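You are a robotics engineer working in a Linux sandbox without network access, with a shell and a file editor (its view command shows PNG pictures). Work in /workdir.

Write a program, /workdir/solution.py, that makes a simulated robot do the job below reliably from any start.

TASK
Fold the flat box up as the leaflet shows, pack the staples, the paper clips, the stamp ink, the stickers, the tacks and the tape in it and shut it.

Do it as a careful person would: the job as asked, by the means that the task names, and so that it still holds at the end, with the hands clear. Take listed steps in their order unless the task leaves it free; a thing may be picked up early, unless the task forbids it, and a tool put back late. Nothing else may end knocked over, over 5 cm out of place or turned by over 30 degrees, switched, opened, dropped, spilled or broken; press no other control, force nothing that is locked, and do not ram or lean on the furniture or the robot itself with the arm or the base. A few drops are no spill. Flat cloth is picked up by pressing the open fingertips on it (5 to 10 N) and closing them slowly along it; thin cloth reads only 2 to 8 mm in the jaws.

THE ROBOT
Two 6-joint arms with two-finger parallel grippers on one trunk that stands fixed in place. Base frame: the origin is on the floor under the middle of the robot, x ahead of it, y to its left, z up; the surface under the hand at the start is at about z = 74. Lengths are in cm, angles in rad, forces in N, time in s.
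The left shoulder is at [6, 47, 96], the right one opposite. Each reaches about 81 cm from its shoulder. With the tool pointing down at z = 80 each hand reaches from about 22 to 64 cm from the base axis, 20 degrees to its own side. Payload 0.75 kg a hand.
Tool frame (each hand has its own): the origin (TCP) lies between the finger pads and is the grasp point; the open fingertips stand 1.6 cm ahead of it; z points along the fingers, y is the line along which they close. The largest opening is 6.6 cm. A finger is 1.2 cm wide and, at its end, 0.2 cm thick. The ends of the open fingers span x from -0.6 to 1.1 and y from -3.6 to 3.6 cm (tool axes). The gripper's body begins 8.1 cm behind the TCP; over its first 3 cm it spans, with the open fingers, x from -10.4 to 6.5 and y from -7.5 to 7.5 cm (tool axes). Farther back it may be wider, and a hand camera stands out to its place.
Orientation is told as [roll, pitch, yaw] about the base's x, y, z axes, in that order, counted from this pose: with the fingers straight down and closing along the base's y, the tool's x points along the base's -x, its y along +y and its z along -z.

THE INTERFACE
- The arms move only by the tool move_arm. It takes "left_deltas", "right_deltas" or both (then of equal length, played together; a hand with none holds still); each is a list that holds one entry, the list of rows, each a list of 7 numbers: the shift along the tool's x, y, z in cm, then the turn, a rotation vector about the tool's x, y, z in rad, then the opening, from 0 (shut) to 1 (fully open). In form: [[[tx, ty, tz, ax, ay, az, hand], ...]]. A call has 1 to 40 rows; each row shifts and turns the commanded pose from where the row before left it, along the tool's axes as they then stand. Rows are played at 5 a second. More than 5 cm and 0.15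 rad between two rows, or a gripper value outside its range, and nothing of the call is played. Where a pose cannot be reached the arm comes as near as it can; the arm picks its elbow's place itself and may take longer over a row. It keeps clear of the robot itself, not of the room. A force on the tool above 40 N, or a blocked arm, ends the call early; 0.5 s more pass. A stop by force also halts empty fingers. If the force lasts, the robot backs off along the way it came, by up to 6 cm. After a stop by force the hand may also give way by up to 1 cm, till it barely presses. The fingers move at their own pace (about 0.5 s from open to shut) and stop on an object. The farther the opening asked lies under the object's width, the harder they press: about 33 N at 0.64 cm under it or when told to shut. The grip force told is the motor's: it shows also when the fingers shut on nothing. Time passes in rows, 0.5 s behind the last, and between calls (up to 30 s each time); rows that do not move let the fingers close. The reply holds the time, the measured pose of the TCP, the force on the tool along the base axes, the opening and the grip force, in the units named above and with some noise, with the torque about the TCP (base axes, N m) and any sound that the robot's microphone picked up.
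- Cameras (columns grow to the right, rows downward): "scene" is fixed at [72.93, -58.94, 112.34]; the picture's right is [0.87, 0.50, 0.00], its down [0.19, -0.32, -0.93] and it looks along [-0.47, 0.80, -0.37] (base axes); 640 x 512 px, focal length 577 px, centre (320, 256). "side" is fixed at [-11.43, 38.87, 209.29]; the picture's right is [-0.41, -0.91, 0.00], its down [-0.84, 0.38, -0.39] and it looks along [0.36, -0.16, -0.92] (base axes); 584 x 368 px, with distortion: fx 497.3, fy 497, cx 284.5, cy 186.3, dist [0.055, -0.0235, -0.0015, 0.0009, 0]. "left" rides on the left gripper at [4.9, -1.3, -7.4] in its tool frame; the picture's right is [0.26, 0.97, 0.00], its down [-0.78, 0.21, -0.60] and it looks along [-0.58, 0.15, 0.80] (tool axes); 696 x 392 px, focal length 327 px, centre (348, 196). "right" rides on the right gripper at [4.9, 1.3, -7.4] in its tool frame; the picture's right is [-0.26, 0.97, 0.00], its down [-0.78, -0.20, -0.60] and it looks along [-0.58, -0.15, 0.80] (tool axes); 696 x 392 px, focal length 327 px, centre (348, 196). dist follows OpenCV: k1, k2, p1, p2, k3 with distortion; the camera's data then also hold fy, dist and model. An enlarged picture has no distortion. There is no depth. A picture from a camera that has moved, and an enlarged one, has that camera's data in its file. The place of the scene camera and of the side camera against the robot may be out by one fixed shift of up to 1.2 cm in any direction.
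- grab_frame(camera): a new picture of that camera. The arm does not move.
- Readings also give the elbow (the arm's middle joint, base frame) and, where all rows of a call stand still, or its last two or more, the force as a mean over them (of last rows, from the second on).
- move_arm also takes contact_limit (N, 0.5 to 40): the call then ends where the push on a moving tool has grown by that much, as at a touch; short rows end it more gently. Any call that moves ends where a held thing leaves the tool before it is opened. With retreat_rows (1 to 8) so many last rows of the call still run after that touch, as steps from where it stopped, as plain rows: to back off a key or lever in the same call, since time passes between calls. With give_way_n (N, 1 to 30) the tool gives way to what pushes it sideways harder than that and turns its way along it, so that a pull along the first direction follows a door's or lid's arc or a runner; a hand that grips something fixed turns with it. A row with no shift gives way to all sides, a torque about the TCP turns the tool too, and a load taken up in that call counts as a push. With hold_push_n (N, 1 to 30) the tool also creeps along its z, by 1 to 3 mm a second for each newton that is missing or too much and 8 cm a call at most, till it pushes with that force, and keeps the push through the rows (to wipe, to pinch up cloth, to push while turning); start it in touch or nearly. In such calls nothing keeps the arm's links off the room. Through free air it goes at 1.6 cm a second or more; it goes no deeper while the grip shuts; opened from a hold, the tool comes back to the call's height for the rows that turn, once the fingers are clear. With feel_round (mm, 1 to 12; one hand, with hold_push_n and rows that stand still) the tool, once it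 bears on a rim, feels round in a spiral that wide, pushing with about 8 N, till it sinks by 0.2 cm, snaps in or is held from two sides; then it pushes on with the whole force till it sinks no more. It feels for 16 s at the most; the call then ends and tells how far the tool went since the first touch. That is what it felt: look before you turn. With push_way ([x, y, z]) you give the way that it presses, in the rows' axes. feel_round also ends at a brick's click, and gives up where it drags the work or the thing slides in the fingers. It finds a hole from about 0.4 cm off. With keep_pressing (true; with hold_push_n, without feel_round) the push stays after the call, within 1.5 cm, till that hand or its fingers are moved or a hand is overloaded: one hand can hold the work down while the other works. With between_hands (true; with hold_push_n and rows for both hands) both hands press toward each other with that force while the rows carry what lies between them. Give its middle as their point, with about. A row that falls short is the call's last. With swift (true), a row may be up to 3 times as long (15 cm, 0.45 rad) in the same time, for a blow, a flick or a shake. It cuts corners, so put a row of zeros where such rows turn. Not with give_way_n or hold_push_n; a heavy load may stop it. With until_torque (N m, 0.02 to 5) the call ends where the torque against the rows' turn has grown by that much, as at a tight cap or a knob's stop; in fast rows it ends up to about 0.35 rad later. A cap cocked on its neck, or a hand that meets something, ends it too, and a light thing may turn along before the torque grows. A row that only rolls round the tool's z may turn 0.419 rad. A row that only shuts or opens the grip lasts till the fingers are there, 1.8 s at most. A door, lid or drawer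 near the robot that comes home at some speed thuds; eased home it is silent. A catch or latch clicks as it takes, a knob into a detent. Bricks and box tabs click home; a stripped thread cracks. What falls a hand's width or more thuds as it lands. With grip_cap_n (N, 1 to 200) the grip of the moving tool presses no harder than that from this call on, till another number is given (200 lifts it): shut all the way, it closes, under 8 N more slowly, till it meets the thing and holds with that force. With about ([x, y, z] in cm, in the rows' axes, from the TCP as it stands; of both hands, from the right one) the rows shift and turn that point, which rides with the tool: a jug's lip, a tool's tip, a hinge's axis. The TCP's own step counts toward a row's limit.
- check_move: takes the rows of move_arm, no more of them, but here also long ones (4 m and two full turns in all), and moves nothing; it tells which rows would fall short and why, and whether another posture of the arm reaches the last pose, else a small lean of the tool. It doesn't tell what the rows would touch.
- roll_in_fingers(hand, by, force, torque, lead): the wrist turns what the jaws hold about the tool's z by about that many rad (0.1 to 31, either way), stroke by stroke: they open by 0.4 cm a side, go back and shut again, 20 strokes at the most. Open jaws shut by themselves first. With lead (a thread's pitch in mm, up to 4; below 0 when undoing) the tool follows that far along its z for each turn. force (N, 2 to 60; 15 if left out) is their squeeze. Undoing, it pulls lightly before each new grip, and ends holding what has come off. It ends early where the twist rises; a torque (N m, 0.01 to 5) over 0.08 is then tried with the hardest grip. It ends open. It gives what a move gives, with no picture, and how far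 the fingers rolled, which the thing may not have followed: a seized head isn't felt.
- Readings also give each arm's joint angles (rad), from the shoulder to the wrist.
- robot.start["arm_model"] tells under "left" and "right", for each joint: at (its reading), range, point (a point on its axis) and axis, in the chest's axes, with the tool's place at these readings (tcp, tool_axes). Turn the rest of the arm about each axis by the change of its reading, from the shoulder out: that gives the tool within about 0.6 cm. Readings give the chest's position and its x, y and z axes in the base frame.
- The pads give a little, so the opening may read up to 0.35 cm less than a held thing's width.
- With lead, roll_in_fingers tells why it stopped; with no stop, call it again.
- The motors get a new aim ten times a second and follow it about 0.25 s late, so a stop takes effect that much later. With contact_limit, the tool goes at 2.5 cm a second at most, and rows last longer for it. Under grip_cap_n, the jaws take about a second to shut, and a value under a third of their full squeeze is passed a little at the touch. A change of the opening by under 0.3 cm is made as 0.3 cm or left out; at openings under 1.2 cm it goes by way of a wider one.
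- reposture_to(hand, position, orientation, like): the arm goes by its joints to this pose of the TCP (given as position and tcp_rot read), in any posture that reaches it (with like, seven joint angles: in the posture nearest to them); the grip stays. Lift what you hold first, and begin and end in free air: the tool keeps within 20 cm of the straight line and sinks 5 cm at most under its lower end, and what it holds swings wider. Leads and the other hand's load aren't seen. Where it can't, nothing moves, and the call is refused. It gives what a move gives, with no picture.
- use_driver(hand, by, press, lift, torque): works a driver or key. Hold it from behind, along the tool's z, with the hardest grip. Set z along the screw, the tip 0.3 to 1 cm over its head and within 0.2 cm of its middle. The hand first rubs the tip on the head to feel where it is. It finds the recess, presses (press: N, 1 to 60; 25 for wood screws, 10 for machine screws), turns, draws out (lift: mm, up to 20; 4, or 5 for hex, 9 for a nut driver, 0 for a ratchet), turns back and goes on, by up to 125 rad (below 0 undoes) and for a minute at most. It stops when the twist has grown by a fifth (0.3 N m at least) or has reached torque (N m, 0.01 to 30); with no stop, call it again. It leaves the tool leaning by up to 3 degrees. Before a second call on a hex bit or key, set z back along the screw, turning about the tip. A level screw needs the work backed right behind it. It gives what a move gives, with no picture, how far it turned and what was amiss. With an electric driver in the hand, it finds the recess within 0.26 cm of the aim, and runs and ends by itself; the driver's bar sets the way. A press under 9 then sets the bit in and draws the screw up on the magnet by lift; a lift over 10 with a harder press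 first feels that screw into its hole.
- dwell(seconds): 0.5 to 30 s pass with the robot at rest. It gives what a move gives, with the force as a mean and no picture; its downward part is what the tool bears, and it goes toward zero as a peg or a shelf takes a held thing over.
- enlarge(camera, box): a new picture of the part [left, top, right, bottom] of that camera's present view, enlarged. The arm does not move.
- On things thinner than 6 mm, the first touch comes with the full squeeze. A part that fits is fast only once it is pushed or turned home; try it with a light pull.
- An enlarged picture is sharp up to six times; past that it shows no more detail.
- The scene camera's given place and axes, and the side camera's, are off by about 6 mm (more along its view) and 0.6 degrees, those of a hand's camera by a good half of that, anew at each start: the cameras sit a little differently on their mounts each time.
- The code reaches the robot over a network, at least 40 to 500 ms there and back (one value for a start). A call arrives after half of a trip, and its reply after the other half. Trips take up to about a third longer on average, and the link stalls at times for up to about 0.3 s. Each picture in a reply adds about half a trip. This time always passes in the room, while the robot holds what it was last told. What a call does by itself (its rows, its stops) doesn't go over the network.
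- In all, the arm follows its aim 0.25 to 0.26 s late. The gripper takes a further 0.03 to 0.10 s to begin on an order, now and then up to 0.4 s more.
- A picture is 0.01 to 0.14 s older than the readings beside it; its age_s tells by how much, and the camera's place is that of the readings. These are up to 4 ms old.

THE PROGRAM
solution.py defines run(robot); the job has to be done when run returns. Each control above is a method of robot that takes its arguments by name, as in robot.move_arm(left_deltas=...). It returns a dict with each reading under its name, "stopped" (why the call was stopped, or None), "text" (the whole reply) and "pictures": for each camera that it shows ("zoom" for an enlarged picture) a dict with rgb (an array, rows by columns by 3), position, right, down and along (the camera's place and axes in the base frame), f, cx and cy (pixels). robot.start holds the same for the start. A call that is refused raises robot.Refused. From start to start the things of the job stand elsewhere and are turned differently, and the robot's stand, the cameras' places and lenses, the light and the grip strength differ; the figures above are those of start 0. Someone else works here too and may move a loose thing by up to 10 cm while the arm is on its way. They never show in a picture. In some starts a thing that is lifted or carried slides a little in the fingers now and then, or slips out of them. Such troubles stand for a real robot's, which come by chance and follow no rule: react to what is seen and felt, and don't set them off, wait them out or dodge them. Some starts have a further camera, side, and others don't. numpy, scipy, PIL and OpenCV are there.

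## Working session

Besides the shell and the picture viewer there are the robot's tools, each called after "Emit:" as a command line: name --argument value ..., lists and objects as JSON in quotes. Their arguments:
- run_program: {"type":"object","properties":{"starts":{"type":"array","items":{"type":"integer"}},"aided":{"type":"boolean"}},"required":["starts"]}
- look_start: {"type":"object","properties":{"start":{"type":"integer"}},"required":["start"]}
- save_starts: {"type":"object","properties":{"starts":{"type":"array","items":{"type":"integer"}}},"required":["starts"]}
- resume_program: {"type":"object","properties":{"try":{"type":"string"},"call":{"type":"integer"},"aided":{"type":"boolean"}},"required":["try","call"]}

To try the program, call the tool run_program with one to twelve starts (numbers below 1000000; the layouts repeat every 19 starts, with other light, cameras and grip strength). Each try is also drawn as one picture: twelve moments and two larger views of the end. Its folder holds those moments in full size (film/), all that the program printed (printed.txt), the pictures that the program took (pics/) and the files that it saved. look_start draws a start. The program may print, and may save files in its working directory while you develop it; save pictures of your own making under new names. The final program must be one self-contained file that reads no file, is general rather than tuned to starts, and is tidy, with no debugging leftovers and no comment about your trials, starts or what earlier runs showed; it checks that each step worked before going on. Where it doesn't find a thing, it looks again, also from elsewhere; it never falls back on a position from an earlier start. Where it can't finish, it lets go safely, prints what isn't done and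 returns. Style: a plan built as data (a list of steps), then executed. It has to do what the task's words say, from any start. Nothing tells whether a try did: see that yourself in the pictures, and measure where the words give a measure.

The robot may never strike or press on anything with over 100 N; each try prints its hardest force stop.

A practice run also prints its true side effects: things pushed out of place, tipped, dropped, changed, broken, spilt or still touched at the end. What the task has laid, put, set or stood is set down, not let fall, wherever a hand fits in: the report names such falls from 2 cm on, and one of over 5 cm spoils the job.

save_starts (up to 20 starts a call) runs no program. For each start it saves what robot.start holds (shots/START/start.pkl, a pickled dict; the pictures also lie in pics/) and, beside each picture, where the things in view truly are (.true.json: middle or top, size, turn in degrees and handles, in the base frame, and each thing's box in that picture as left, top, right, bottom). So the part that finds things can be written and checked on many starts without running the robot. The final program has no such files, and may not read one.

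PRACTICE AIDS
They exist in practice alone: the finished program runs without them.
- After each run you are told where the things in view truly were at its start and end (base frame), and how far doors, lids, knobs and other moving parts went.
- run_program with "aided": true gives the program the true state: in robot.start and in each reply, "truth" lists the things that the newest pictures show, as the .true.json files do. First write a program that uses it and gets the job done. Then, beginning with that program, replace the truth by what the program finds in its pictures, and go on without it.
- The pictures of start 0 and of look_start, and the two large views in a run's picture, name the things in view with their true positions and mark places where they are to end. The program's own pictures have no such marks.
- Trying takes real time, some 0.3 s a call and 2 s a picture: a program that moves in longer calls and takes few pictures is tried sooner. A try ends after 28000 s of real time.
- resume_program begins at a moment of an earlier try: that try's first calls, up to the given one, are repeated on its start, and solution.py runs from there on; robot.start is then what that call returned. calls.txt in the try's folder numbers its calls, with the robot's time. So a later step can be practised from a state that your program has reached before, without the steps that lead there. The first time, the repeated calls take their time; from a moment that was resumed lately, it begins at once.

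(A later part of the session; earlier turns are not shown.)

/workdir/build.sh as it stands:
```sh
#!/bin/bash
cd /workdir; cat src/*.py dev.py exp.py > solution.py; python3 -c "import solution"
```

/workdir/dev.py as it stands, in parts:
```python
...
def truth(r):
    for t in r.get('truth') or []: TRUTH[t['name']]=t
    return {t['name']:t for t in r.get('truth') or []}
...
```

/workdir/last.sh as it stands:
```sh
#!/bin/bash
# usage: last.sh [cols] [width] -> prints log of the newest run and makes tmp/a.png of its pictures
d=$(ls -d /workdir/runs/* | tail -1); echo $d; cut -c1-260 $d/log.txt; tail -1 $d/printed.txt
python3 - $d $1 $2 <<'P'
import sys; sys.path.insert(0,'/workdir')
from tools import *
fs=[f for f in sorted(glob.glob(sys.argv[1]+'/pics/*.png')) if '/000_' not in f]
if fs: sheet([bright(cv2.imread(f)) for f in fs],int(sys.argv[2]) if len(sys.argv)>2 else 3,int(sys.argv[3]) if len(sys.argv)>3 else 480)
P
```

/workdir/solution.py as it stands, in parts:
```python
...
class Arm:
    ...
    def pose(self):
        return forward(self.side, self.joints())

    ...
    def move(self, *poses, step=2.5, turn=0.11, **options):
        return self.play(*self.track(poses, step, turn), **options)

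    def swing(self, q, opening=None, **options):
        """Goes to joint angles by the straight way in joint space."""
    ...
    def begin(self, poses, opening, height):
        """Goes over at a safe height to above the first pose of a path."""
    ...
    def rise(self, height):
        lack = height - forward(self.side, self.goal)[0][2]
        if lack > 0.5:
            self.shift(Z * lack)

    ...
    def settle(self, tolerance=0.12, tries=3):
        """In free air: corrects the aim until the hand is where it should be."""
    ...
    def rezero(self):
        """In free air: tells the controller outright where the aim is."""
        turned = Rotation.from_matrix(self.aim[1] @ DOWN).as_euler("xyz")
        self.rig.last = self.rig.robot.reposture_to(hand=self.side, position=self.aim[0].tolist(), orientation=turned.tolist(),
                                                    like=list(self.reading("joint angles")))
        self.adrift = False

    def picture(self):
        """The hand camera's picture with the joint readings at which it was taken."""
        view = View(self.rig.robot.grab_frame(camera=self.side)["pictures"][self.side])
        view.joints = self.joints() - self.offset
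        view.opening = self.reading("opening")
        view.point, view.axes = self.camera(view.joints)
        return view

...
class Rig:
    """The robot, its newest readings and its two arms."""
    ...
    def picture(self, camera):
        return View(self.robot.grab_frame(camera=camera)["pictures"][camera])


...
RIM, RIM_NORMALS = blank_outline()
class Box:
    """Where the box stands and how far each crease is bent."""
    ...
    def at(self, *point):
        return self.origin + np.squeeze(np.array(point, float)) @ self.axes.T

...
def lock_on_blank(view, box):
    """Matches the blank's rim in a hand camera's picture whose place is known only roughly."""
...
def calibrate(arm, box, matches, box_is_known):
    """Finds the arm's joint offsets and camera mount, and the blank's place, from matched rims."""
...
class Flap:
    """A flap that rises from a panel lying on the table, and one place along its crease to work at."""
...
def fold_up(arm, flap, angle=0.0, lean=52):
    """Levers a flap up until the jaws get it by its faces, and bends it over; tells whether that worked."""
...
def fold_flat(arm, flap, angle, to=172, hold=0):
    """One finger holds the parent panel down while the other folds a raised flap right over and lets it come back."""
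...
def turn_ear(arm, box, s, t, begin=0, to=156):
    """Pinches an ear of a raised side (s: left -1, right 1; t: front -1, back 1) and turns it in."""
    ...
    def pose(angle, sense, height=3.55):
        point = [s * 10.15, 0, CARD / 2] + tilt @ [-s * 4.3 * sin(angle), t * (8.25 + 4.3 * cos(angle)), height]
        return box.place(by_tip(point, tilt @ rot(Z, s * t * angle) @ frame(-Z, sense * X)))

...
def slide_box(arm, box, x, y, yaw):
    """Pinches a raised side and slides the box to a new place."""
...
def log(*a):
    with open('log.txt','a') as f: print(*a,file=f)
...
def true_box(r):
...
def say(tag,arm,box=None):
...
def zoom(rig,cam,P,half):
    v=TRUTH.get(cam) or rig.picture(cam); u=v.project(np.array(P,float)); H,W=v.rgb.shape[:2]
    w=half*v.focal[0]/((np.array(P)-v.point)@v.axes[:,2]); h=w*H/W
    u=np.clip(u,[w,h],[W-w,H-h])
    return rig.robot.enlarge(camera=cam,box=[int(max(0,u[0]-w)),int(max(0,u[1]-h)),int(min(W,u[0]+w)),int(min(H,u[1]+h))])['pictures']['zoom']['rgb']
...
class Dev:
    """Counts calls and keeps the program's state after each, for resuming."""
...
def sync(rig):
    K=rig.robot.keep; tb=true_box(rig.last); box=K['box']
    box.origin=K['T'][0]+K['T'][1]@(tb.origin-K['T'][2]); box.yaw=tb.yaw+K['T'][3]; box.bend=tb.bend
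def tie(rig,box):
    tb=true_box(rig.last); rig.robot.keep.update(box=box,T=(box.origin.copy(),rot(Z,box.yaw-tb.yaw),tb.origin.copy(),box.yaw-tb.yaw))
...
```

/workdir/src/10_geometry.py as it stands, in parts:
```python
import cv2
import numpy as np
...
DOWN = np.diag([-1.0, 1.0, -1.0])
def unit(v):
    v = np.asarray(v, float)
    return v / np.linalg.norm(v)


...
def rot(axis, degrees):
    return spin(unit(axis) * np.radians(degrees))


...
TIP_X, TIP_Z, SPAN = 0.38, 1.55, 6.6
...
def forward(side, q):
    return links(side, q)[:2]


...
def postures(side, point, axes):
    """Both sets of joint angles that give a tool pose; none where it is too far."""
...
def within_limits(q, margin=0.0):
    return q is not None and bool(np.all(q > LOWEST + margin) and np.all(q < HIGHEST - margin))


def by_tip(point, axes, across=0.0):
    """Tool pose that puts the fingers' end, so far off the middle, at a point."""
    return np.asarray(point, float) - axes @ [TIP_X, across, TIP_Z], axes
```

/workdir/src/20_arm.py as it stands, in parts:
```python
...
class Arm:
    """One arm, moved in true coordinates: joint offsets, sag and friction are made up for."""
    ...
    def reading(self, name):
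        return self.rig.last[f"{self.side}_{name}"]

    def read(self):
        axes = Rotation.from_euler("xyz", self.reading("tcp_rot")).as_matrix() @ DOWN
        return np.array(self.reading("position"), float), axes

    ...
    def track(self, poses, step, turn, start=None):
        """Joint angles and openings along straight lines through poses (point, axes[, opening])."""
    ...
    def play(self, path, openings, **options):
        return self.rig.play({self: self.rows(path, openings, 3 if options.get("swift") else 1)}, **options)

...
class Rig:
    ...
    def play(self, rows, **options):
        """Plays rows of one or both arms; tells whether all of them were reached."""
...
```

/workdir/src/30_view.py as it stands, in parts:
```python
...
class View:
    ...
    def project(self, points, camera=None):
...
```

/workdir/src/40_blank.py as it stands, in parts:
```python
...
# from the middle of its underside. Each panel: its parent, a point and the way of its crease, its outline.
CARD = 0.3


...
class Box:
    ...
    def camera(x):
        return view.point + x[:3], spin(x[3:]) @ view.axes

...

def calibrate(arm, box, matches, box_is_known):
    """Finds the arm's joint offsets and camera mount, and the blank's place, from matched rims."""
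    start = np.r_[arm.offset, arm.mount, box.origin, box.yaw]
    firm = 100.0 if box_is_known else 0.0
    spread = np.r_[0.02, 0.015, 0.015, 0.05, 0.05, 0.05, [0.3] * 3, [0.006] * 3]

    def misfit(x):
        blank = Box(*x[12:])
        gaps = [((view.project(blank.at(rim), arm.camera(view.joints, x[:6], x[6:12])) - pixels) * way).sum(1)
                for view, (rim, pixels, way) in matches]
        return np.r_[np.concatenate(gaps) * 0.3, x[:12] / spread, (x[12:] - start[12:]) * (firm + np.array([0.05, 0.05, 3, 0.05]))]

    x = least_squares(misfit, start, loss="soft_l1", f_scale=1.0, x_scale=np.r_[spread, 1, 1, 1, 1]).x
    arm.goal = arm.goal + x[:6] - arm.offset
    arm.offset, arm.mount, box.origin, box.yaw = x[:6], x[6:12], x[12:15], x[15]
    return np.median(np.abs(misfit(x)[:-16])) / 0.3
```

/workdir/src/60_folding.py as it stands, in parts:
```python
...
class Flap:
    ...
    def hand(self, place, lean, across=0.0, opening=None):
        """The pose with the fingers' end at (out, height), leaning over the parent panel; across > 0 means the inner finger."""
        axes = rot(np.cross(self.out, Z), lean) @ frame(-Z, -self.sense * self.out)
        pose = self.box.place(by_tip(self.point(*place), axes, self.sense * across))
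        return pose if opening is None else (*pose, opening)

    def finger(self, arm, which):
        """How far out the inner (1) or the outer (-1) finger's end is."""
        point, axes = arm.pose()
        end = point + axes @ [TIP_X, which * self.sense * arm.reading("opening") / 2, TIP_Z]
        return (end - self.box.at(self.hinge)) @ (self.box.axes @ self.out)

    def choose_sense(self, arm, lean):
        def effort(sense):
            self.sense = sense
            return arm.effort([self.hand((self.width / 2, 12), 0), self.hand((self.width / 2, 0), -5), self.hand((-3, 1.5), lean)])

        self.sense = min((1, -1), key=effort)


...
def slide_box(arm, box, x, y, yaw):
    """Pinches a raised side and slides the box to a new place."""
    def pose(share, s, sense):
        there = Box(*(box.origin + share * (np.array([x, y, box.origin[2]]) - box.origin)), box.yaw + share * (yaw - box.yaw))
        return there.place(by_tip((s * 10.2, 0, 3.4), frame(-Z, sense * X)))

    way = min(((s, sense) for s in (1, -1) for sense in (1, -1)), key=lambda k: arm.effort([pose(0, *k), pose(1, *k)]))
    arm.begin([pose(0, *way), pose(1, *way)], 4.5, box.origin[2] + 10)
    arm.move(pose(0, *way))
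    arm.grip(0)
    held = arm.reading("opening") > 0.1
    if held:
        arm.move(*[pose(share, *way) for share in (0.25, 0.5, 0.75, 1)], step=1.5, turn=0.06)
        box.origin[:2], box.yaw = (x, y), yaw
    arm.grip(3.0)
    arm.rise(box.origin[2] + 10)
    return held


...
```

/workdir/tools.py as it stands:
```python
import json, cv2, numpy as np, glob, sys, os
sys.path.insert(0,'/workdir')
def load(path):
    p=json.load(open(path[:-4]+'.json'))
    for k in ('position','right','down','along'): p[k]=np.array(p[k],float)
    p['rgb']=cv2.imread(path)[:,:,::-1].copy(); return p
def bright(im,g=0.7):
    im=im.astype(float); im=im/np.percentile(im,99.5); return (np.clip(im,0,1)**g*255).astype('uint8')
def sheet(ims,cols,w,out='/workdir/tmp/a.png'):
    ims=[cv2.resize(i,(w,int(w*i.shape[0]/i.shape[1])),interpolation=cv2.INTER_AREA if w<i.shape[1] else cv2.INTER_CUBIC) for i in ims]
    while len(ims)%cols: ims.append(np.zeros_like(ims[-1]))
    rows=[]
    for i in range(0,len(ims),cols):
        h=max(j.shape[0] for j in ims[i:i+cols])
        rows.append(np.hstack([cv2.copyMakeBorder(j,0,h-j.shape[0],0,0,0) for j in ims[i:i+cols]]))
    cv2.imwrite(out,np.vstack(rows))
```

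```bash
cd /workdir; cat > src/50_survey.py <<'E'
# ---------------------------------------------------------------- looking round

PARKED = {"left": np.array([32.0, 36.0, 100.0]), "right": np.array([30.0, -36.0, 100.0])}
BODY = np.array([(x, y, z) for x in (-10.4, -2.0, 6.5) for y in (-7.5, 0.0, 7.5) for z in (-8.1, -12.0)])


def look_pose(arm, target, far, axes):
    """The hand pose in which its camera sees a point from so far, above the fingers."""
    place, turned = arm.rig.hand_camera[arm.side]
    return target - far * axes @ turned @ unit([0, -0.25, 1]) - axes @ place, axes


def lookouts(arm, box, count):
    """Postures, as unlike as can be, from which the hand's camera sees much of the flat blank."""
    rim, found = box.at(RIM), []
    place, turned = arm.rig.hand_camera[arm.side]
    for y, far, yaw, pitch, roll in product((-12, -3, 8, 20), (23, 30, 38), range(-90, 121, 30), (-15, 5, 25), (-25, 0, 25)):
        point, axes = look_pose(arm, box.at(0, y, 0), far, rot(Z, yaw) @ rot(Y, pitch) @ rot(X, roll) @ DOWN)
        q, body = (postures(arm.side, point, axes) or [None])[0], point + BODY @ axes.T
        if not within_limits(q, 0.15) or q[4] < 0.35 or min(point[2], body[:, 2].min()) < box.origin[2] + 9:
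            continue
        if not 19 < body[:, 0].min() or body[:, 0].max() > rim[:, 0].max() + 2:
            continue
        local = (rim - point - axes @ place) @ axes @ turned
        seen = (np.abs(local[:, 0]) < local[:, 2]) & (-0.57 * local[:, 2] < local[:, 1]) & (local[:, 1] < 0.25 * local[:, 2])
        found.append((np.sum(30 / local[seen, 2]), q, axes))
    found = sorted(found, key=lambda item: -item[0])[:max(len(found) // 2, count)]
    chosen = found[:1]
    while found and len(chosen) < count:
        chosen.append(max(found, key=lambda item: min(np.linalg.norm(item[2] - other[2]) + np.linalg.norm(item[1][:3] - other[1][:3])
                                                      for other in chosen)))
    tour, left = [arm.goal], [item[1] for item in chosen]
    while left:
        tour.append(left.pop(int(np.argmin([np.abs(q - tour[-1]).max() for q in left]))))
    return tour[1:]


def park(arm):
    arm.rise(PARKED[arm.side][2] - 10)
    arm.swing(postures(arm.side, PARKED[arm.side], DOWN)[0], grip_cap_n=200)
    if arm.adrift:
        arm.rezero()
E
sed -i 's/^import cv2/from itertools import product\n\nimport cv2/' src/10_geometry.py
cat > exp.py <<'E'
def raise_side(rig,box,s):
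    L=rig.left; n='left side' if s<0 else 'right side'
    ok=fold_up(L,Flap(box,(s*10.15,0),(s,0),5.35)); say(f'== up {ok}',L,box); sync(rig)
    fold_flat(L,Flap(box,(s*10.15,0),(s,0),5.35),box.bend[n],172); say('== flat',L,box); sync(rig)
def run(robot):
    D=Dev(robot); rig=Rig(D); D.rig=rig; L,R=rig.left,rig.right
    box=true_box(robot.start); tb=true_box(robot.start)
    park(R)
    for arm in (L,R):
        M=[]
        for q in lookouts(arm,box,6):
            arm.swing(q,SPAN)
            if arm.adrift: arm.rezero()
            v=arm.picture(); m=lock_on_blank(v,box); M.append((v,m))
            e=calibrate(arm,box,M,arm is R); log(arm.pose()[0],len(m[0]),round(e,2),np.degrees(arm.offset),arm.mount[:3],np.degrees(arm.mount[3:]),box.origin,round(box.yaw,1))
        park(arm)
    log('true',tb.origin,tb.yaw)
    tie(rig,box); say('== calibrated',L,box)
    R.begin([by_tip(box.at(-5,-11,1),rot(Z,70)@rot(Y,-30)@DOWN)],0,84)
    for z in (1.2,0.6,0.3,0,-0.3,-0.6):
        R.move(by_tip(box.at(-5,-11,z),rot(Z,70)@rot(Y,-30)@DOWN),step=0.3 if z<1 else 2)
        if z>1: R.settle(); zoom(rig,'side',box.at(-5,-11,0),8)
        say(f'z {z}',R,box)
    park(R)
    raise_side(rig,box,-1); raise_side(rig,box,1)
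    slide_box(L,box,37.5,27,0); say('== slide',L,box); sync(rig)
    for s,t in ((1,-1),(-1,-1),(1,1),(-1,1)):
        ok=turn_ear(L,box,s,t,-4,159); say(f'== ear {ok}',L,box); sync(rig)
E
./build.sh; python3 - <<'P'
import pickle,time,sys
sys.path.insert(0,'/workdir')
from solution import *
import json,glob
class Fake: pass
for s in (11,7,13,17,18):
    r=Fake(); r.start=pickle.load(open(f'/workdir/shots/{s}/start.pkl','rb'))
    rig=Rig(r)
    T={}
    for f in glob.glob(f'/workdir/shots/{s}/pics/*.true.json'):
        t=json.load(open(f)); t=t if isinstance(t,list) else t.get('things',t)
        for x in t: T[x['name']]=x
    b=Box(*T['flat box']['centre'][:2],74,T['flat box']['yaw'])
    for arm in (rig.left,rig.right):
        t0=time.time(); qs=lookouts(arm,b,6); print(s,arm.side,round(time.time()-t0,2),[tuple(np.round(forward(arm.side,q)[0]).astype(int).tolist()) for q in qs])
P
```

```text
11 left 0.12 [(31, 19, 92), (41, 53, 102), (35, 10, 87), (37, 53, 92), (38, 1, 92), (40, 36, 94)]
11 right 0.06 [(33, -4, 97), (42, -7, 97), (32, 8, 98), (32, 10, 90), (39, -3, 90), (31, 14, 91)]
7 left 0.09 [(30, 0, 95), (32, 14, 89), (33, 33, 100), (24, 32, 94), (28, -4, 88), (31, 40, 97)]
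7 right 0.08 [(27, 3, 102), (30, 2, 101), (31, -2, 98), (30, -15, 86), (30, -9, 88), (29, 7, 95)]
13 left 0.12 [(48, 19, 92), (48, 52, 95), (38, 49, 94), (52, 10, 101), (50, 19, 87), (34, 55, 92)]
13 right 0.06 [(52, 1, 95), (52, 1, 95), (52, 1, 95), (52, 1, 95), (52, 1, 95), (42, 6, 95)]
17 left 0.11 [(29, 16, 93), (29, 46, 88), (29, 45, 103), (30, 62, 91), (29, 1, 98), (33, 21, 102)]
17 right 0.06 [(26, 9, 94), (28, 13, 91), (27, 8, 97), (27, 4, 91), (27, -1, 97), (32, 2, 98)]
18 left 0.11 [(51, 36, 102), (39, 5, 87), (42, 47, 92), (34, 16, 91), (40, 36, 102), (37, 0, 97)]
18 right 0.06 [(36, -6, 98), (44, -5, 92), (34, 11, 95), (43, 8, 86), (39, 1, 86), (42, -8, 90)]
```

Emit:
run_program --starts '[11]' --aided true

```text
start 11: the program crashed; ended at 158 s after 76 calls; force stops 1, the hardest at 40 N; side effects: none; picture: runs/042_start11/film.png
truly, at the start (base frame, cm): flat box middle [42.7, 23.6, 74.1], turned -3.0 degrees; staples middle [33.3, -20.1, 75.3], turned -22.0 degrees; flat box inside top [42.7, 23.8, 74.3], turned -3.0 degrees; paper clips middle [41.3, -23.9, 75.4], turned -29.0 degrees; stamp ink middle [36.6, -13.1, 75.7], turned -23.0 degrees; stickers middle [44.6, -16.8, 75.3], turned -27.0 degrees; tacks middle [39.9, -6.0, 75.4], turned -20.0 degrees; tape middle [47.9, -9.7, 75.3], turned -28.0 degrees; grey goods tray middle [40.6, -14.9, 74.6], turned -25.0 degrees; flat box left front ear middle [29.3, 13.0, 74.1], turned to -0.0 degrees (shut 90.0, open 0.0); flat box inner wall middle [41.8, 6.4, 74.1], turned to -0.0 degrees (shut 90.0, open 0.0); flat box wall top middle [41.9, 9.3, 74.1], turned to -0.0 degrees (shut 90.0, open 0.0); flat box front wall middle [42.1, 12.3, 74.1], turned to -0.0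 degrees (shut 90.0, open 0.0); flat box left side middle [29.9, 24.3, 74.1], turned to 0.0 degrees (shut 90.0, open 0.0); flat box right front ear middle [54.9, 11.7, 74.1], turned to -0.0 degrees (shut 90.0, open 0.0); flat box left back ear middle [30.5, 35.5, 74.1], turned to 0.0 degrees (shut 90.0, open 0.0)
truly, at the end (base frame, cm): flat box middle [43.4, 22.7, 74.1], turned -3.0 degrees; staples middle [33.3, -20.1, 75.3], turned -22.0 degrees; flat box inside top [43.5, 22.9, 74.3], turned -3.0 degrees; paper clips middle [41.3, -23.9, 75.4], turned -29.0 degrees; stamp ink middle [36.6, -13.1, 75.7], turned -23.0 degrees; stickers middle [44.6, -16.8, 75.3], turned -27.0 degrees; tacks middle [39.9, -6.0, 75.4], turned -20.0 degrees; tape middle [47.9, -9.7, 75.3], turned -28.0 degrees; flat box left side middle [33.0, 23.3, 76.8], turned to 83.3 degrees (shut 90.0, open 0.0); flat box left front ear middle [32.0, 12.1, 76.7], turned to -6.5 degrees (shut 90.0, open 0.0); flat box left back ear middle [33.3, 34.5, 76.7], turned to -6.4 degrees (shut 90.0, open 0.0); flat box front wall middle [42.8, 11.4, 74.2], turned to 0.2 degrees (shut 90.0, open 0.0); flat box back wall middle [44.1, 34.0, 74.1], turned to 0.0 degrees (shut 90.0, open 0.0); flat box wall top middle [42.6, 8.4, 74.2], turned to 0.0 degrees (shut 90.0, open 0.0); flat box inner wall middle [42.5, 5.5, 74.2], turned to -0.0 degrees (shut 90.0, open 0.0); flat box right side middle [56.2, 22.0, 74.2], turned to 0.5 degrees (shut 90.0, open 0.0)
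truly, parts that move: flat box left front ear turns from 90 (shut) to 0 (open) degrees: -0 at the start, -20.5 to -0 on the way, -6.5 at the end; flat box inner wall turns from 90 (shut) to 0 (open) degrees: -0 at the start, -0 to -0 on the way, -0 at the end; flat box wall top turns from 90 (shut) to 0 (open) degrees: -0 at the start, -0 to 0.1 on the way, 0 at the end; flat box front wall turns from 90 (shut) to 0 (open) degrees: -0 at the start, -0 to 0.2 on the way, 0.2 at the end; flat box left side turns from 90 (shut) to 0 (open) degrees: 0 at the start, 0 to 146.6 on the way, 83.3 at the end; flat box right front ear turns from 90 (shut) to 0 (open) degrees: -0 at the start, -0 to -0 on the way, 0 at the end; flat box left back ear turns from 90 (shut) to 0 (open) degrees: 0 at the start, -20.6 to 0.1 on the way, -6.4 at the end; flat box back wall turns from 90 (shut) to 0 (open) degrees: -0 at the start, -0 to 0.1 on the way, 0 at the end
Traceback (most recent call last):
  File "solution.py", line 891, in run
    raise_side(rig,box,-1); raise_side(rig,box,1)
                            ~~~~~~~~~~^^^^^^^^^^^
  File "solution.py", line 869, in raise_side
    ok=fold_up(L,Flap(box,(s*10.15,0),(s,0),5.35)); say(f'== up {ok}',L,box); sync(rig)
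  File "solution.py", line 632, in fold_up
    inner = lever_up(arm, flap, angle, flap.width - 1.6)
  File "solution.py", line 592, in lever_up
    arm.begin([outer(far + 1.2, 1.0, -7)], wide, flap.box.origin[2] + flap.clear)
    ~~~~~~~~~^^^^^^^^^^^^^^^^^^^^^^^^^^^^^^^^^^^^^^^^^^^^^^^^^^^^^^^^^^^^^^^^^^^^
  File "solution.py", line 235, in begin
    raise Trouble(f"the {self.side} hand cannot work at {np.round(poses[0][0])}")
<run_path>.Trouble: the left hand cannot work at [56. 20. 77.]
```

```bash
cd /workdir; ./last.sh 4 400
```

```text
/workdir/runs/042_start11
[30.16 18.46 92.31] 104 0.16 [-0.01 -0.33 -0.24  4.4   0.47  0.37] [-0.02 -0.   -0.08] [ 0.01  0.03 -0.  ] [41.77 22.1  73.9 ] -5.2
[ 41.    53.32 100.99] 110 0.18 [ 0.   -0.21  0.1   3.86  0.26  1.58] [-0.07  0.05 -0.08] [ 0.1   0.08 -0.02] [41.84 22.57 73.78] -4.4
[34.94  9.77 86.23] 63 0.18 [ 0.   -0.23  0.04  3.93  0.45  1.55] [-0.38  0.02 -0.03] [ 0.24  0.03 -0.01] [42.13 22.51 73.77] -4.4
[36.5  52.79 91.71] 136 0.34 [ 0.   -0.16  0.27  3.69  0.51  1.89] [-0.18  0.01 -0.36] [ 0.51 -0.24 -0.02] [41.91 22.72 74.01] -4.2
[37.56  0.93 91.81] 173 0.25 [-0.   -0.38  0.15  3.79  0.67  1.69] [-0.32 -0.03 -0.38] [ 0.45  0.01 -0.01] [41.95 22.63 74.18] -4.5
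[39.84 35.88 93.43] 77 0.26 [ 0.   -0.42  0.11  3.77  0.76  1.77] [-0.32 -0.06 -0.39] [ 0.44  0.02 -0.01] [41.94 22.63 74.25] -4.4
[31.29 -6.59 98.17] 196 0.22 [-0.51 -2.4   0.64  0.72  2.93  0.13] [ 0.69 -0.13 -0.15] [-0.04 -0.07  0.02] [41.94 22.63 74.25] -4.4
[41.49 -8.28 96.3 ] 199 0.33 [-0.69 -2.02  0.71  0.32  3.15 -0.2 ] [ 0.83  0.06 -0.04] [-0.65 -0.9  -0.  ] [41.94 22.63 74.25] -4.4
[39.6   3.57 85.61] 178 0.48 [-0.2  -1.79  1.48  0.04  2.08 -0.08] [ 0.75  0.15 -0.41] [-0.8  -1.22 -0.01] [41.94 22.63 74.25] -4.4
[37.66 -3.38 89.3 ] 165 0.62 [-0.18 -0.89  0.05  0.47  3.09  0.05] [ 0.89  0.16 -0.56] [-0.11 -1.35 -0.01] [41.94 22.64 74.25] -4.4
[ 39.6   -0.98 100.44] 178 0.78 [-0.25 -0.39 -0.06  1.19  2.92 -0.32] [ 0.86 -0.04 -1.02] [-0.02 -1.09  0.01] [41.94 22.64 74.25] -4.4
[30.4  12.41 90.93] 98 0.78 [-0.32 -0.84  0.27  1.05  2.89 -0.42] [ 0.76 -0.01 -0.81] [-0.07 -0.98  0.  ] [41.95 22.65 74.25] -4.4
true [42.7 23.6 74. ] -3.06167684739917
#29 == calibrated t=57 l tip=[-11.2   12.58  24.41] miss=[0.1 0.1 0.2] F=[1 0 0] o=6.59/0 box=42.7,23.6,-3,0 
#36 z 1.2 t=66 r tip=[ -5.15 -11.07   0.86] miss=[-0.1 -0.  -0.3] F=[0 1 0] o=0.00/26 box=42.7,23.6,-3,0 
#37 z 0.6 t=68 r tip=[ -5.16 -11.12   0.58] miss=[-0.2 -0.1 -0. ] F=[-1 -1  1] o=0.00/26 box=42.7,23.6,-3,0 
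#38 z 0.3 t=70 r tip=[ -5.06 -10.97   0.57] miss=[-0.1  0.   0.3] F=[-3 -4  3] o=0.00/26 box=42.8,23.7,-3,0 
#39 z 0 t=71 r tip=[ -5.   -10.62   0.53] miss=[0.  0.4 0.5] F=[-1 -2  3] o=0.00/26 box=42.9,24.0,-3,0 
#40 z -0.3 t=72 r tip=[ -4.97 -10.51   0.58] miss=[0.1 0.5 0.9] F=[-4 -4  7] o=0.00/26 box=42.9,24.0,-3,0 
#41 z -0.6 t=73 r tip=[ -4.84 -10.47   0.62] miss=[0.2 0.5 1.2] F=[-2 -4  8] o=0.00/26 box=43.0,24.1,-3,0 
#48 press t=89 l tip=[-13.25   0.09  -0.03] miss=[-0.2  0.1 -0.2] F=[ 0  0 24] o=6.25/0 box=42.9,24.0,-3,0 
#49 tilt t=96 l tip=[-11.64   0.1    2.18] miss=[-1.2  0.1 -0.1] F=[-13   6  35] o=4.96/12 box=42.7,24.0,-3,0 LS=51
#51 back t=100 l tip=[-13.9   -0.45   3.07] miss=[ 0.4 -0.5  0.7] F=[ 2  0 -1] o=6.18/0 box=42.9,23.9,-3,0 LS=21
#54 press t=106 l tip=[-11.48   0.26   0.05] miss=[-0.7  0.3 -0.1] F=[-3  2 18] o=6.14/0 box=43.4,23.9,-3,0 
#55 tilt t=114 l tip=[-9.84  0.08  2.  ] miss=[0. 0. 0.] F=[ 1 -2  5] o=4.22/4 box=44.5,23.7,-3,0 LS=69 >>stopped in row 8 (left hand): the force on the tool passed its limit at 40 N (the readings are from after the stop); the commanded pose is now the mea
#57 back t=117 l tip=[-11.93  -0.4    3.02] miss=[ 0.2 -0.4  0.6] F=[ 2 -1 -2] o=6.25/0 box=43.3,23.6,-2,0 LS=63
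#60 press t=123 l tip=[-8.93  0.07  0.05] miss=[-0.5  0.1 -0.1] F=[ 2 -2 17] o=6.18/0 box=43.3,23.6,-2,0 
#61 tilt t=130 l tip=[-6.96  0.2   1.11] miss=[-0.4  0.2 -1.1] F=[-5  1  9] o=0.89/4 box=44.3,23.6,-2,0 LS=136 LFE=-1 LBE=-1
#62 clamp t=132 l tip=[-6.71 -0.11  1.16] miss=[ 0.  -0.1  0.8] F=[-8  4 17] o=0.26/12 box=44.6,23.3,-2,0 LS=140 LFE=-6 LBE=-6
#65 == up True t=139 l tip=[-10.91  -0.36  10.73] miss=[-0.1 -0.3  0.7] F=[-1 -1 -1] o=4.51/0 box=43.4,22.6,-3,0 LS=77 LBE=-1 LFE=-1
#72 press t=148 l tip=[-8.09  0.21  0.41] miss=[-0.6  0.3 -0.1] F=[-3  2 26] o=6.55/0 box=43.6,22.6,-3,0 
#73 over t=153 l tip=[-6.16  0.23  1.43] miss=[-0.8  0.3  0.8] F=[-5  4 35] o=2.48/8 box=43.6,22.6,-3,0 LS=147 LFE=-20 LBE=-21
#74 back t=156 l tip=[-7.45  0.08  0.46] miss=[ 0.   0.1 -0. ] F=[ 4 -3  6] o=6.59/1 box=43.6,22.6,-3,0 LS=83 LFE=-6 LBE=-6
#76 == flat t=158 l tip=[-8.98 -0.03  8.4 ] miss=[-0.  -0.  -0.1] F=[-1  1 -1] o=6.59/0 box=43.4,22.7,-3,0 
<run_path>.Trouble: the left hand cannot work at [56. 20. 77.]
```

View /workdir/tmp/a.png

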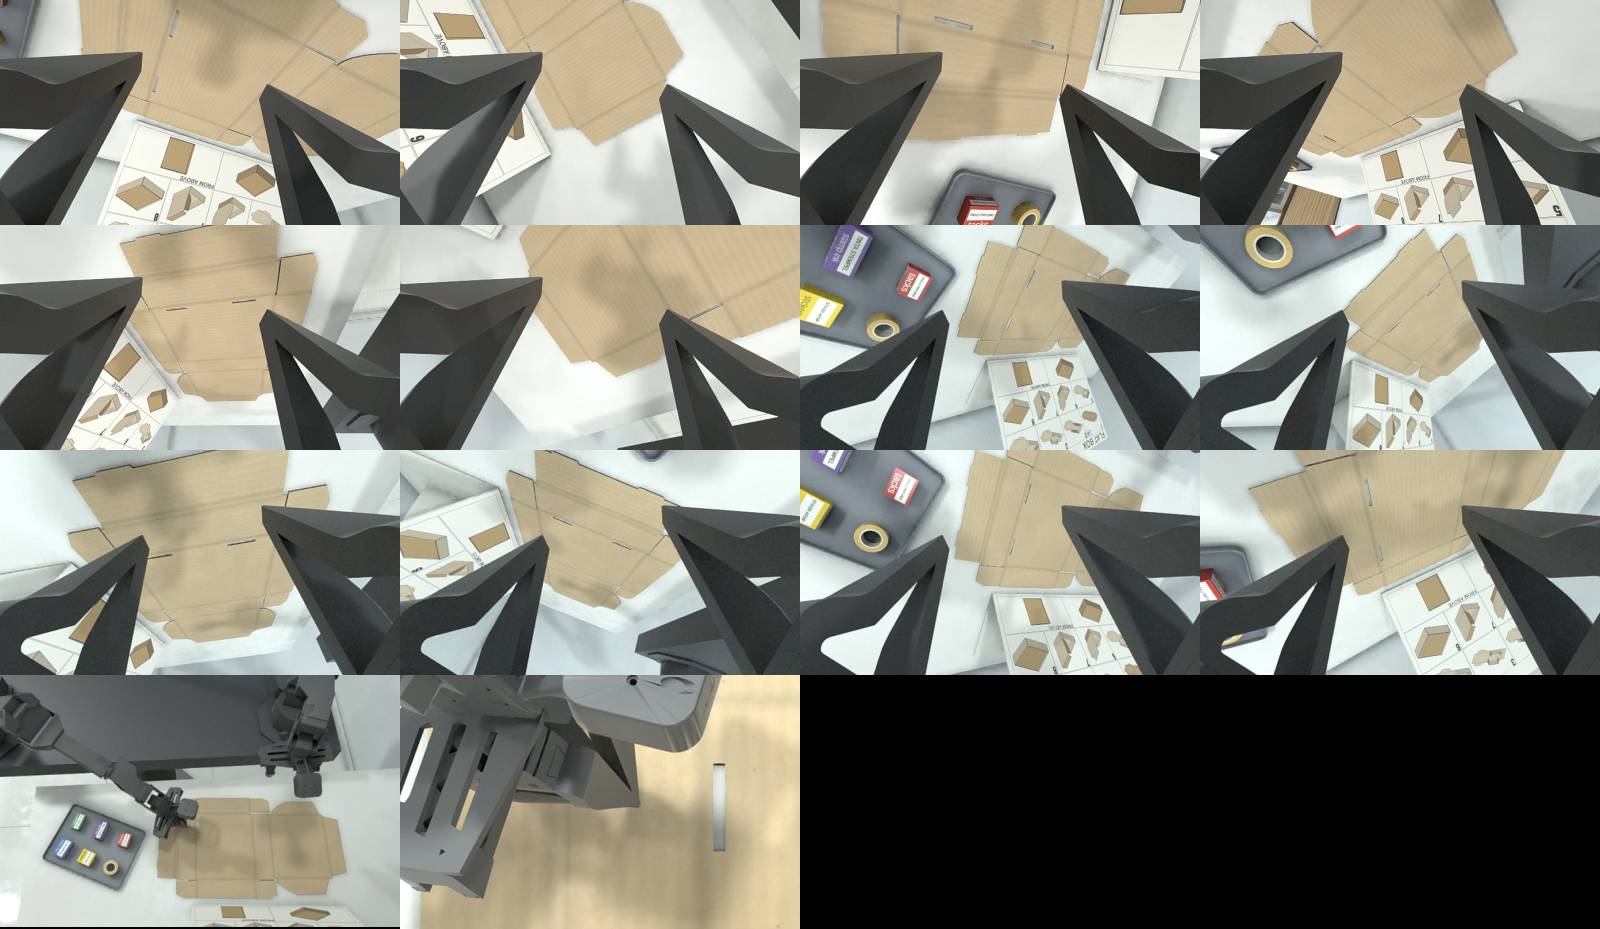

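```bash
cd /workdir; python3 - <<'P'
import re
s=open('src/40_blank.py').read()
i=s.index('def calibrate(')
s=s[:i]+'''def calibrate(rig, box, matches):
    """Finds both arms' joint offsets and camera mounts, and the blank's place, from matched rims."""
    arms = (rig.left, rig.right)
    start = np.r_[rig.left.offset, rig.left.mount, rig.right.offset, rig.right.mount, box.origin, box.yaw]
    spread = np.tile(np.r_[0.02, 0.015, 0.015, 0.05, 0.05, 0.05, [0.25] * 3, [0.006] * 3], 2)

    def misfit(x):
        blank, own = Box(*x[24:]), dict(zip(arms, x[:24].reshape(2, 2, 6)))
        gaps = [((view.project(blank.at(rim), arm.camera(view.joints, *own[arm])) - pixels) * way).sum(1)
                for arm, view, (rim, pixels, way) in matches]
        return np.r_[np.concatenate(gaps) * 0.3, x[:24] / spread, (x[26] - TABLE) * 5]

    x = least_squares(misfit, start, loss="soft_l1", f_scale=1.0, x_scale=np.r_[spread, 1, 1, 1, 1]).x
    for arm, (offset, mount) in zip(arms, x[:24].reshape(2, 2, 6)):
        arm.goal, arm.offset, arm.mount = arm.goal + offset - arm.offset, offset, mount
    box.origin, box.yaw = x[24:27], x[27]
    return np.median(np.abs(misfit(x)[:-25])) / 0.3


'''
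s=s.replace('CARD = 0.3\n','CARD, TABLE = 0.3, 74.0\n')
open('src/40_blank.py','w').write(s)
s=open('src/60_folding.py').read()
s=s.replace('-Z * 30','-Z * 26')
open('src/60_folding.py','w').write(s)
P
cat > exp.py <<'E'
def raise_side(rig,box,s):
    L=rig.left; n='left side' if s<0 else 'right side'
    ok=fold_up(L,Flap(box,(s*10.15,0),(s,0),5.35)); say(f'== up {ok}',L,box); sync(rig)
    fold_flat(L,Flap(box,(s*10.15,0),(s,0),5.35),box.bend[n],172); say('== flat',L,box); sync(rig)
def run(robot):
    D=Dev(robot); rig=Rig(D); D.rig=rig; L,R=rig.left,rig.right
    box=true_box(robot.start); tb=true_box(robot.start)
    park(R); M=[]
    for arm in (L,R):
        for q in lookouts(arm,box,6):
            arm.swing(q,SPAN)
            if arm.adrift: arm.rezero()
            v=arm.picture(); m=lock_on_blank(v,box); M.append((arm,v,m))
            e=calibrate(rig,box,M)
        park(arm)
    for arm in (L,R): log(round(e,2),np.degrees(arm.offset),arm.mount[:3],np.degrees(arm.mount[3:]),box.origin,round(box.yaw,1))
    pickle.dump([(a.side,v.joints,m) for a,v,m in M],open('matches.pkl','wb'))
    log('true',tb.origin,tb.yaw)
    tie(rig,box); say('== calibrated',L,box)
    raise_side(rig,box,-1)
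    slide_box(L,box,37.5,27,0); say('== slide',L,box); sync(rig)
    raise_side(rig,box,1)
    for s,t in ((1,-1),(-1,-1),(1,1),(-1,1)):
        ok=turn_ear(L,box,s,t,-4,159); say(f'== ear {ok}',L,box); sync(rig)
E
sed -i 's/for s in (1, -1) for sense in (1, -1)), key=lambda k: arm.effort(\[pose(0, \*k), pose(1, \*k)\]))/for s in (1, -1) for sense in (1, -1) if box.bend["left side" if s < 0 else "right side"] > 60), key=lambda k: arm.effort([pose(0, *k), pose(1, *k)]))/' src/60_folding.py; grep -n 'if box.bend\["left side"' src/60_folding.py; ./build.sh
```

```text
179:    way = min(((s, sense) for s in (1, -1) for sense in (1, -1) if box.bend["left side" if s < 0 else "right side"] > 60), key=lambda k: arm.effort([pose(0, *k), pose(1, *k)]))
```

Emit:
run_program --starts '[11]' --aided true

```text
start 11: the program ran to its end; ended at 322 s after 142 calls; force stops 2, the hardest at 40 N; side effects: flat box left front ear is still touched; picture: runs/043_start11/film.png
truly, at the start (base frame, cm): flat box middle [42.7, 23.6, 74.1], turned -3.0 degrees; staples middle [33.3, -20.1, 75.3], turned -22.0 degrees; flat box inside top [42.7, 23.8, 74.3], turned -3.0 degrees; paper clips middle [41.3, -23.9, 75.4], turned -29.0 degrees; stamp ink middle [36.6, -13.1, 75.7], turned -23.0 degrees; stickers middle [44.6, -16.8, 75.3], turned -27.0 degrees; tacks middle [39.9, -6.0, 75.4], turned -20.0 degrees; tape middle [47.9, -9.7, 75.3], turned -28.0 degrees; grey goods tray middle [40.6, -14.9, 74.6], turned -25.0 degrees; flat box left front ear middle [29.3, 13.0, 74.1], turned to -0.0 degrees (shut 90.0, open 0.0); flat box inner wall middle [41.8, 6.4, 74.1], turned to -0.0 degrees (shut 90.0, open 0.0); flat box wall top middle [41.9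, 9.3, 74.1], turned to -0.0 degrees (shut 90.0, open 0.0); flat box front wall middle [42.1, 12.3, 74.1], turned to -0.0 degrees (shut 90.0, open 0.0); flat box left side middle [29.9, 24.3, 74.1], turned to 0.0 degrees (shut 90.0, open 0.0); flat box right front ear middle [54.9, 11.7, 74.1], turned to -0.0 degrees (shut 90.0, open 0.0); flat box left back ear middle [30.5, 35.5, 74.1], turned to 0.0 degrees (shut 90.0, open 0.0)
truly, at the end (base frame, cm): flat box middle [31.9, 25.2, 74.1], turned -26.0 degrees; staples middle [33.3, -20.1, 75.3], turned -22.0 degrees; flat box inside top [32.0, 25.4, 74.3], turned -26.0 degrees; paper clips middle [41.3, -23.9, 75.4], turned -29.0 degrees; stamp ink middle [36.6, -13.1, 75.7], turned -23.0 degrees; stickers middle [44.6, -16.8, 75.3], turned -27.0 degrees; tacks middle [39.9, -6.0, 75.4], turned -20.0 degrees; tape middle [47.9, -9.7, 75.3], turned -28.0 degrees; flat box left back ear middle [29.3, 37.4, 77.0], turned to 62.1 degrees (shut 90.0, open 0.0); flat box back wall middle [37.0, 35.4, 74.1], turned to -0.0 degrees (shut 90.0, open 0.0); flat box left side middle [22.6, 29.8, 76.8], turned to 85.5 degrees (shut 90.0, open 0.0); flat box right back ear middle [42.8, 29.7, 77.2], turned to 80.4 degrees (shut 90.0, open 0.0); flat box left lid wing middle [31.4, 50.6, 74.2], turned to 1.1 degrees (shut 90.0, open 0.0); flat box lid middle [41.7, 45.1, 74.1], turned to 0.0 degrees (shut 90.0, open 0.0); flat box right side middle [41.4, 20.5, 76.8], turned to 80.5 degrees (shut 90.0, open 0.0); flat box left front ear middle [18.3, 19.5, 76.8], turned to 13.8 degrees (shut 90.0, open 0.0)
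truly, parts that move: flat box left front ear turns from 90 (shut) to 0 (open) degrees: -0 at the start, -15.3 to 18 on the way, 13.8 at the end; flat box inner wall turns from 90 (shut) to 0 (open) degrees: -0 at the start, -0.1 to -0 on the way, -0.1 at the end; flat box wall top turns from 90 (shut) to 0 (open) degrees: -0 at the start, -0.2 to -0 on the way, -0.1 at the end; flat box front wall turns from 90 (shut) to 0 (open) degrees: -0 at the start, -0 to 0.7 on the way, 0.4 at the end; flat box left side turns from 90 (shut) to 0 (open) degrees: 0 at the start, -0.2 to 144.1 on the way, 85.5 at the end; flat box right front ear turns from 90 (shut) to 0 (open) degrees: -0 at the start, -16.1 to 154.3 on the way, 80.1 at the end; flat box left back ear turns from 90 (shut) to 0 (open) degrees: 0 at the start, -15.4 to 132.3 on the way, 62.1 at the end; flat box back wall turns from 90 (shut) to 0 (open) degrees: -0 at the start, -2.3 to 1.4 on the way, -0 at the end
```

```bash
cd /workdir; ./last.sh 4 400 | grep -v ' press \| back ' | cut -c1-200
```

```text
/workdir/runs/043_start11
0.4 [-1.38 -0.37 -0.25  3.88  1.    1.6 ] [-0.3  -0.11 -0.11] [ 0.31 -0.11  0.  ] [42.65 23.44 74.14] -3.1
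0.4 [-0.67 -0.79  0.04  1.37  1.93 -2.11] [ 0.09 -0.18 -0.39] [ 0.26 -0.02  0.  ] [42.65 23.44 74.14] -3.1
true [42.7 23.6 74. ] -3.06167684739917
#29 == calibrated t=58 l tip=[-11.34  12.49  24.68] miss=[ 0.1 -0.1  0.3] F=[1 0 0] o=6.59/0 box=42.7,23.6,-3,0 
#37 tilt t=72 l tip=[-13.47   0.41   0.22] miss=[0. 0. 0.] F=[-1  1  6] o=5.85/0 box=42.5,23.6,-3,0  >>stopped in row 1 (left hand): the force on the tool passed its limit at 40 N (the readings are fr
#43 tilt t=91 l tip=[-9.18  0.18  1.9 ] miss=[0. 0. 0.] F=[ 2 -2 -2] o=4.00/0 box=44.4,23.6,-3,1 LS=20 >>stopped in row 8 (left hand): the force on the tool passed its limit at 40 N (the readings are 
#49 tilt t=108 l tip=[-5.39  0.17  2.27] miss=[-0.7  0.2  0. ] F=[-9  3 18] o=4.33/10 box=48.7,23.3,2,0 LS=75
#55 tilt t=126 l tip=[-3.59  0.28  1.08] miss=[-0.5  0.3 -1.2] F=[-2  0  4] o=0.26/10 box=48.4,22.2,-1,0 LS=134
#56 clamp t=127 l tip=[-3.48  0.23  1.01] miss=[0.1 0.2 0.6] F=[-7  6 12] o=0.26/13 box=48.5,22.2,-1,0 LS=137 LBE=-2 LFE=-2
#59 == up True t=134 l tip=[-10.91  -0.08  10.7 ] miss=[-0.1 -0.1  0.7] F=[ 0  0 -2] o=4.55/0 box=42.6,21.7,-4,0 LS=76 LBE=-1 LFE=-1
#67 over t=146 l tip=[-7.16  0.23  1.05] miss=[-1.7  0.3  0.5] F=[-6  2 32] o=2.33/8 box=42.9,21.6,-3,0 LS=144 LBE=-15 LFE=-15
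#70 == flat t=152 l tip=[-9.55  0.02  8.14] miss=[-0.4  0.  -0.3] F=[ 0  0 -1] o=6.59/0 box=43.7,21.3,-3,0 
#76 == slide t=162 l tip=[-10.54   0.13   8.38] miss=[-0.3  0.1 -0.1] F=[ 0  0 -1] o=3.00/0 box=37.1,27.0,-1,0 
#83 tilt t=179 l tip=[8.22 0.62 0.9 ] miss=[-1.3  0.6 -1.4] F=[ 3 -3 11] o=0.78/0 box=35.5,27.2,1,0 RS=1
#89 tilt t=197 l tip=[5.07 0.76 0.56] miss=[-1.5  0.8 -1.7] F=[ 3 -2  7] o=0.00/0 box=32.3,27.5,3,0 RS=9 LS=80
#95 tilt t=214 l tip=[4.1  0.59 2.43] miss=[0.4 0.6 0.1] F=[ 9 -2 21] o=4.92/13 box=29.1,27.6,5,0 RS=57 LS=82
#101 tilt t=231 l tip=[0.47 1.06 0.65] miss=[-1.3  1.1 -1.6] F=[ 3 -3  6] o=0.18/33 box=27.5,28.7,1,0 RS=132 LS=97
#102 clamp t=233 l tip=[0.49 0.98 0.6 ] miss=[0.  0.9 0.2] F=[-3  5 24] o=0.26/16 box=27.5,28.6,0,0 RS=136 RFE=-3 RBE=-3 LS=94
#105 == up True t=240 l tip=[10.69  0.12 10.09] miss=[-0.2  0.1  0.1] F=[ 2 -2 -2] o=4.51/0 box=37.1,27.8,-1,0 RS=74 RFE=-1 RBE=-1 LS=81
#112 over t=252 l tip=[6.52 0.14 1.75] miss=[1.1 0.1 1.2] F=[ 1  2 31] o=2.18/6 box=36.8,27.9,-1,0 RS=145 RFE=-16 RBE=-16
#115 == flat t=258 l tip=[9.21 0.08 8.24] miss=[-0.   0.1 -0.2] F=[ 0 -1 -1] o=6.59/0 box=35.7,28.1,-2,0 
#119 ear t=272 l tip=[ 9.02 -4.16  3.69] miss=[-0.1  0.1  0. ] F=[-4  1  4] o=0.18/33 box=36.1,29.1,-5,0 RFE=154
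#122 == ear True t=278 l tip=[ 6.31 -8.47  8.17] miss=[-0.1  0.  -0.3] F=[ 0  0 -2] o=3.00/0 box=36.0,29.1,-6,0 RFE=80
#127 == ear False t=286 l tip=[-11.2  -12.48   8.63] miss=[-0.2 -0.1  0.2] F=[-1  0 -2] o=3.00/0 box=36.0,29.1,-6,0 LBE=-0
#132 ear t=299 l tip=[9.1  4.26 3.69] miss=[-0.  0.  0.] F=[-3  1  3] o=0.18/33 box=36.4,28.6,-3,0 RBE=156
#135 == ear True t=304 l tip=[6.34 8.63 8.64] miss=[-0.1  0.2  0.1] F=[ 0  0 -2] o=3.00/0 box=36.4,28.6,-3,0 RBE=81 RS=80
#139 ear t=316 l tip=[-8.5   4.12  4.08] miss=[ 0.6 -0.1  0.4] F=[ 2 -1  7] o=0.33/33 box=31.4,25.2,-28,0 LBE=132 LS=92 LFE=17
#142 == ear True t=322 l tip=[-6.38  8.53  8.41] miss=[0.1 0.1 0. ] F=[ 0 -1 -1] o=3.00/0 box=31.9,25.2,-26,0 LBE=62 LS=86 LFE=14
```

```bash
cd /workdir; cat > exp.py <<'E'
def ends(arm,flap):
    p,A=arm.pose(); o=arm.reading('opening')
    E=[p+A@[TIP_X,w*flap.sense*o/2,TIP_Z]-flap.box.at(flap.hinge*[1,1,0]) for w in (1,-1)]
    out=flap.box.axes@flap.out
    return np.array([[e@out,e[2]] for e in E])
def tell(tag,arm,flap,name):
    E=ends(arm,flap); T=truth(arm.rig.last); t=T.get('flat box '+name); b=T.get('flat box')
    tilt=np.degrees(np.arctan2(*(E[1]-E[0])[::-1]))
    return f"| {tag} in={E[0][0]:.2f},{E[0][1]:.2f} out={E[1][0]:.2f},{E[1][1]:.2f} t={tilt:.1f} F={arm.reading('contact_force')[2]:.0f} g={arm.reading('grip_force'):.0f} a={t and round(t['now'])}"+(' STOP' if arm.rig.last['stopped'] else '')
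def trial(rig,box,name,flap,press,squeeze,level,first):
    arm=rig.left; wide=min(flap.width+1.3,SPAN); W=flap.width
    def outer(out,z,tilt): return flap.hand((out,z),tilt,-wide/2,wide)
    if first:
        flap.choose_sense(arm,15); arm.begin([outer(W+0.8,1.0,-7)],wide,box.origin[2]+6)
    arm.move(outer(W+0.8,1.2,-7),outer(W+0.7,0.5,-7),grip_cap_n=200); arm.settle()
    arm.push=(-Z*6,-flap.sense*wide/2)
    arm.move(outer(W+0.7,0,-7),outer(W-0.3,0,-7),step=0.4); s=tell('drag',arm,flap,name)
    edge=flap.finger(arm,-1)-0.2
    t=level-np.degrees(CARD/wide)
    arm.push=(-Z*press,flap.sense*wide/3)
    arm.move(flap.hand((edge-wide,CARD),t,wide/2,wide),turn=0.04); s+=tell('press',arm,flap,name)
    gap=arm.reading('opening')
    rows=arm.rows(*arm.track([flap.hand((edge-wide+0.1,CARD),t,wide/2,wide-2.5)],5,1))
    arm.push=(-Z*press,flap.sense*wide/2)
    rows+=arm.rows(*arm.track([flap.hand((edge-wide+0.1,CARD),a,wide/2-0.1) for a in (2,7,12)],5,1))
    arm.rig.play({arm:rows},grip_cap_n=squeeze); s+=tell('tilt',arm,flap,name)
    arm.push=Arm.push
    arm.move(flap.hand((edge-wide,CARD+0.3),6,wide/2,wide),flap.hand((edge-wide+0.6,2),0,wide/2,wide),grip_cap_n=200)
    log(f'{name[:9]:9} N={press} S={squeeze} l={level} t={rig.last["t"]:.0f}',s); sync(rig)
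def prologue(robot):
    D=Dev(robot); rig=Rig(D); D.rig=rig; L,R=rig.left,rig.right
    box=true_box(robot.start); tb=true_box(robot.start)
    park(R); M=[]
    for arm in (L,R):
        for q in lookouts(arm,box,6):
            arm.swing(q,SPAN)
            if arm.adrift: arm.rezero()
            v=arm.picture(); m=lock_on_blank(v,box); M.append((arm,v,m))
            e=calibrate(rig,box,M)
        park(arm)
    for arm in (L,R): log(round(e,2),np.degrees(arm.offset),arm.mount[:3],np.degrees(arm.mount[3:]),box.origin,round(box.yaw,1))
    pickle.dump([(a.side,v.joints,m) for a,v,m in M],open('matches.pkl','wb'))
    log('true',tb.origin,tb.yaw)
    tie(rig,box); say('== calibrated',L,box)
    return rig,box
def run(robot):
    rig,box=prologue(robot)
    for name,flap in (('left side',Flap(box,(-10.15,0),(-1,0),5.35)),('inner wall',Flap(box,(0,-14.65),(0,-1),5.15)),('right side',Flap(box,(10.15,0),(1,0),5.35)),
                      ('right lid wing',Flap(box,(9.7,23),(1,0),4.55)),('lid flap',Flap(box,(0,30.45),(0,1),4.5)),('left lid wing',Flap(box,(-9.7,23),(-1,0),4.55))):
        try:
            for k,(press,squeeze,level) in enumerate(((14,6,1),(14,9,1),(20,9,2))): trial(rig,box,name,flap,press,squeeze,level,k==0)
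        except Trouble as e: log(name,e)
        rig.left.push=Arm.push
E
python3 - <<'P'
s=open('/workdir/exp.py').read()
i=s.index('def prologue'); j=s.index('def run')
open('/workdir/dev.py','a').write(s[i:j]+s[:s.index('def trial')])
open('/workdir/exp.py','w').write(s[s.index('def trial'):i]+s[j:])
P
./build.sh
```

```text
(no output)
```

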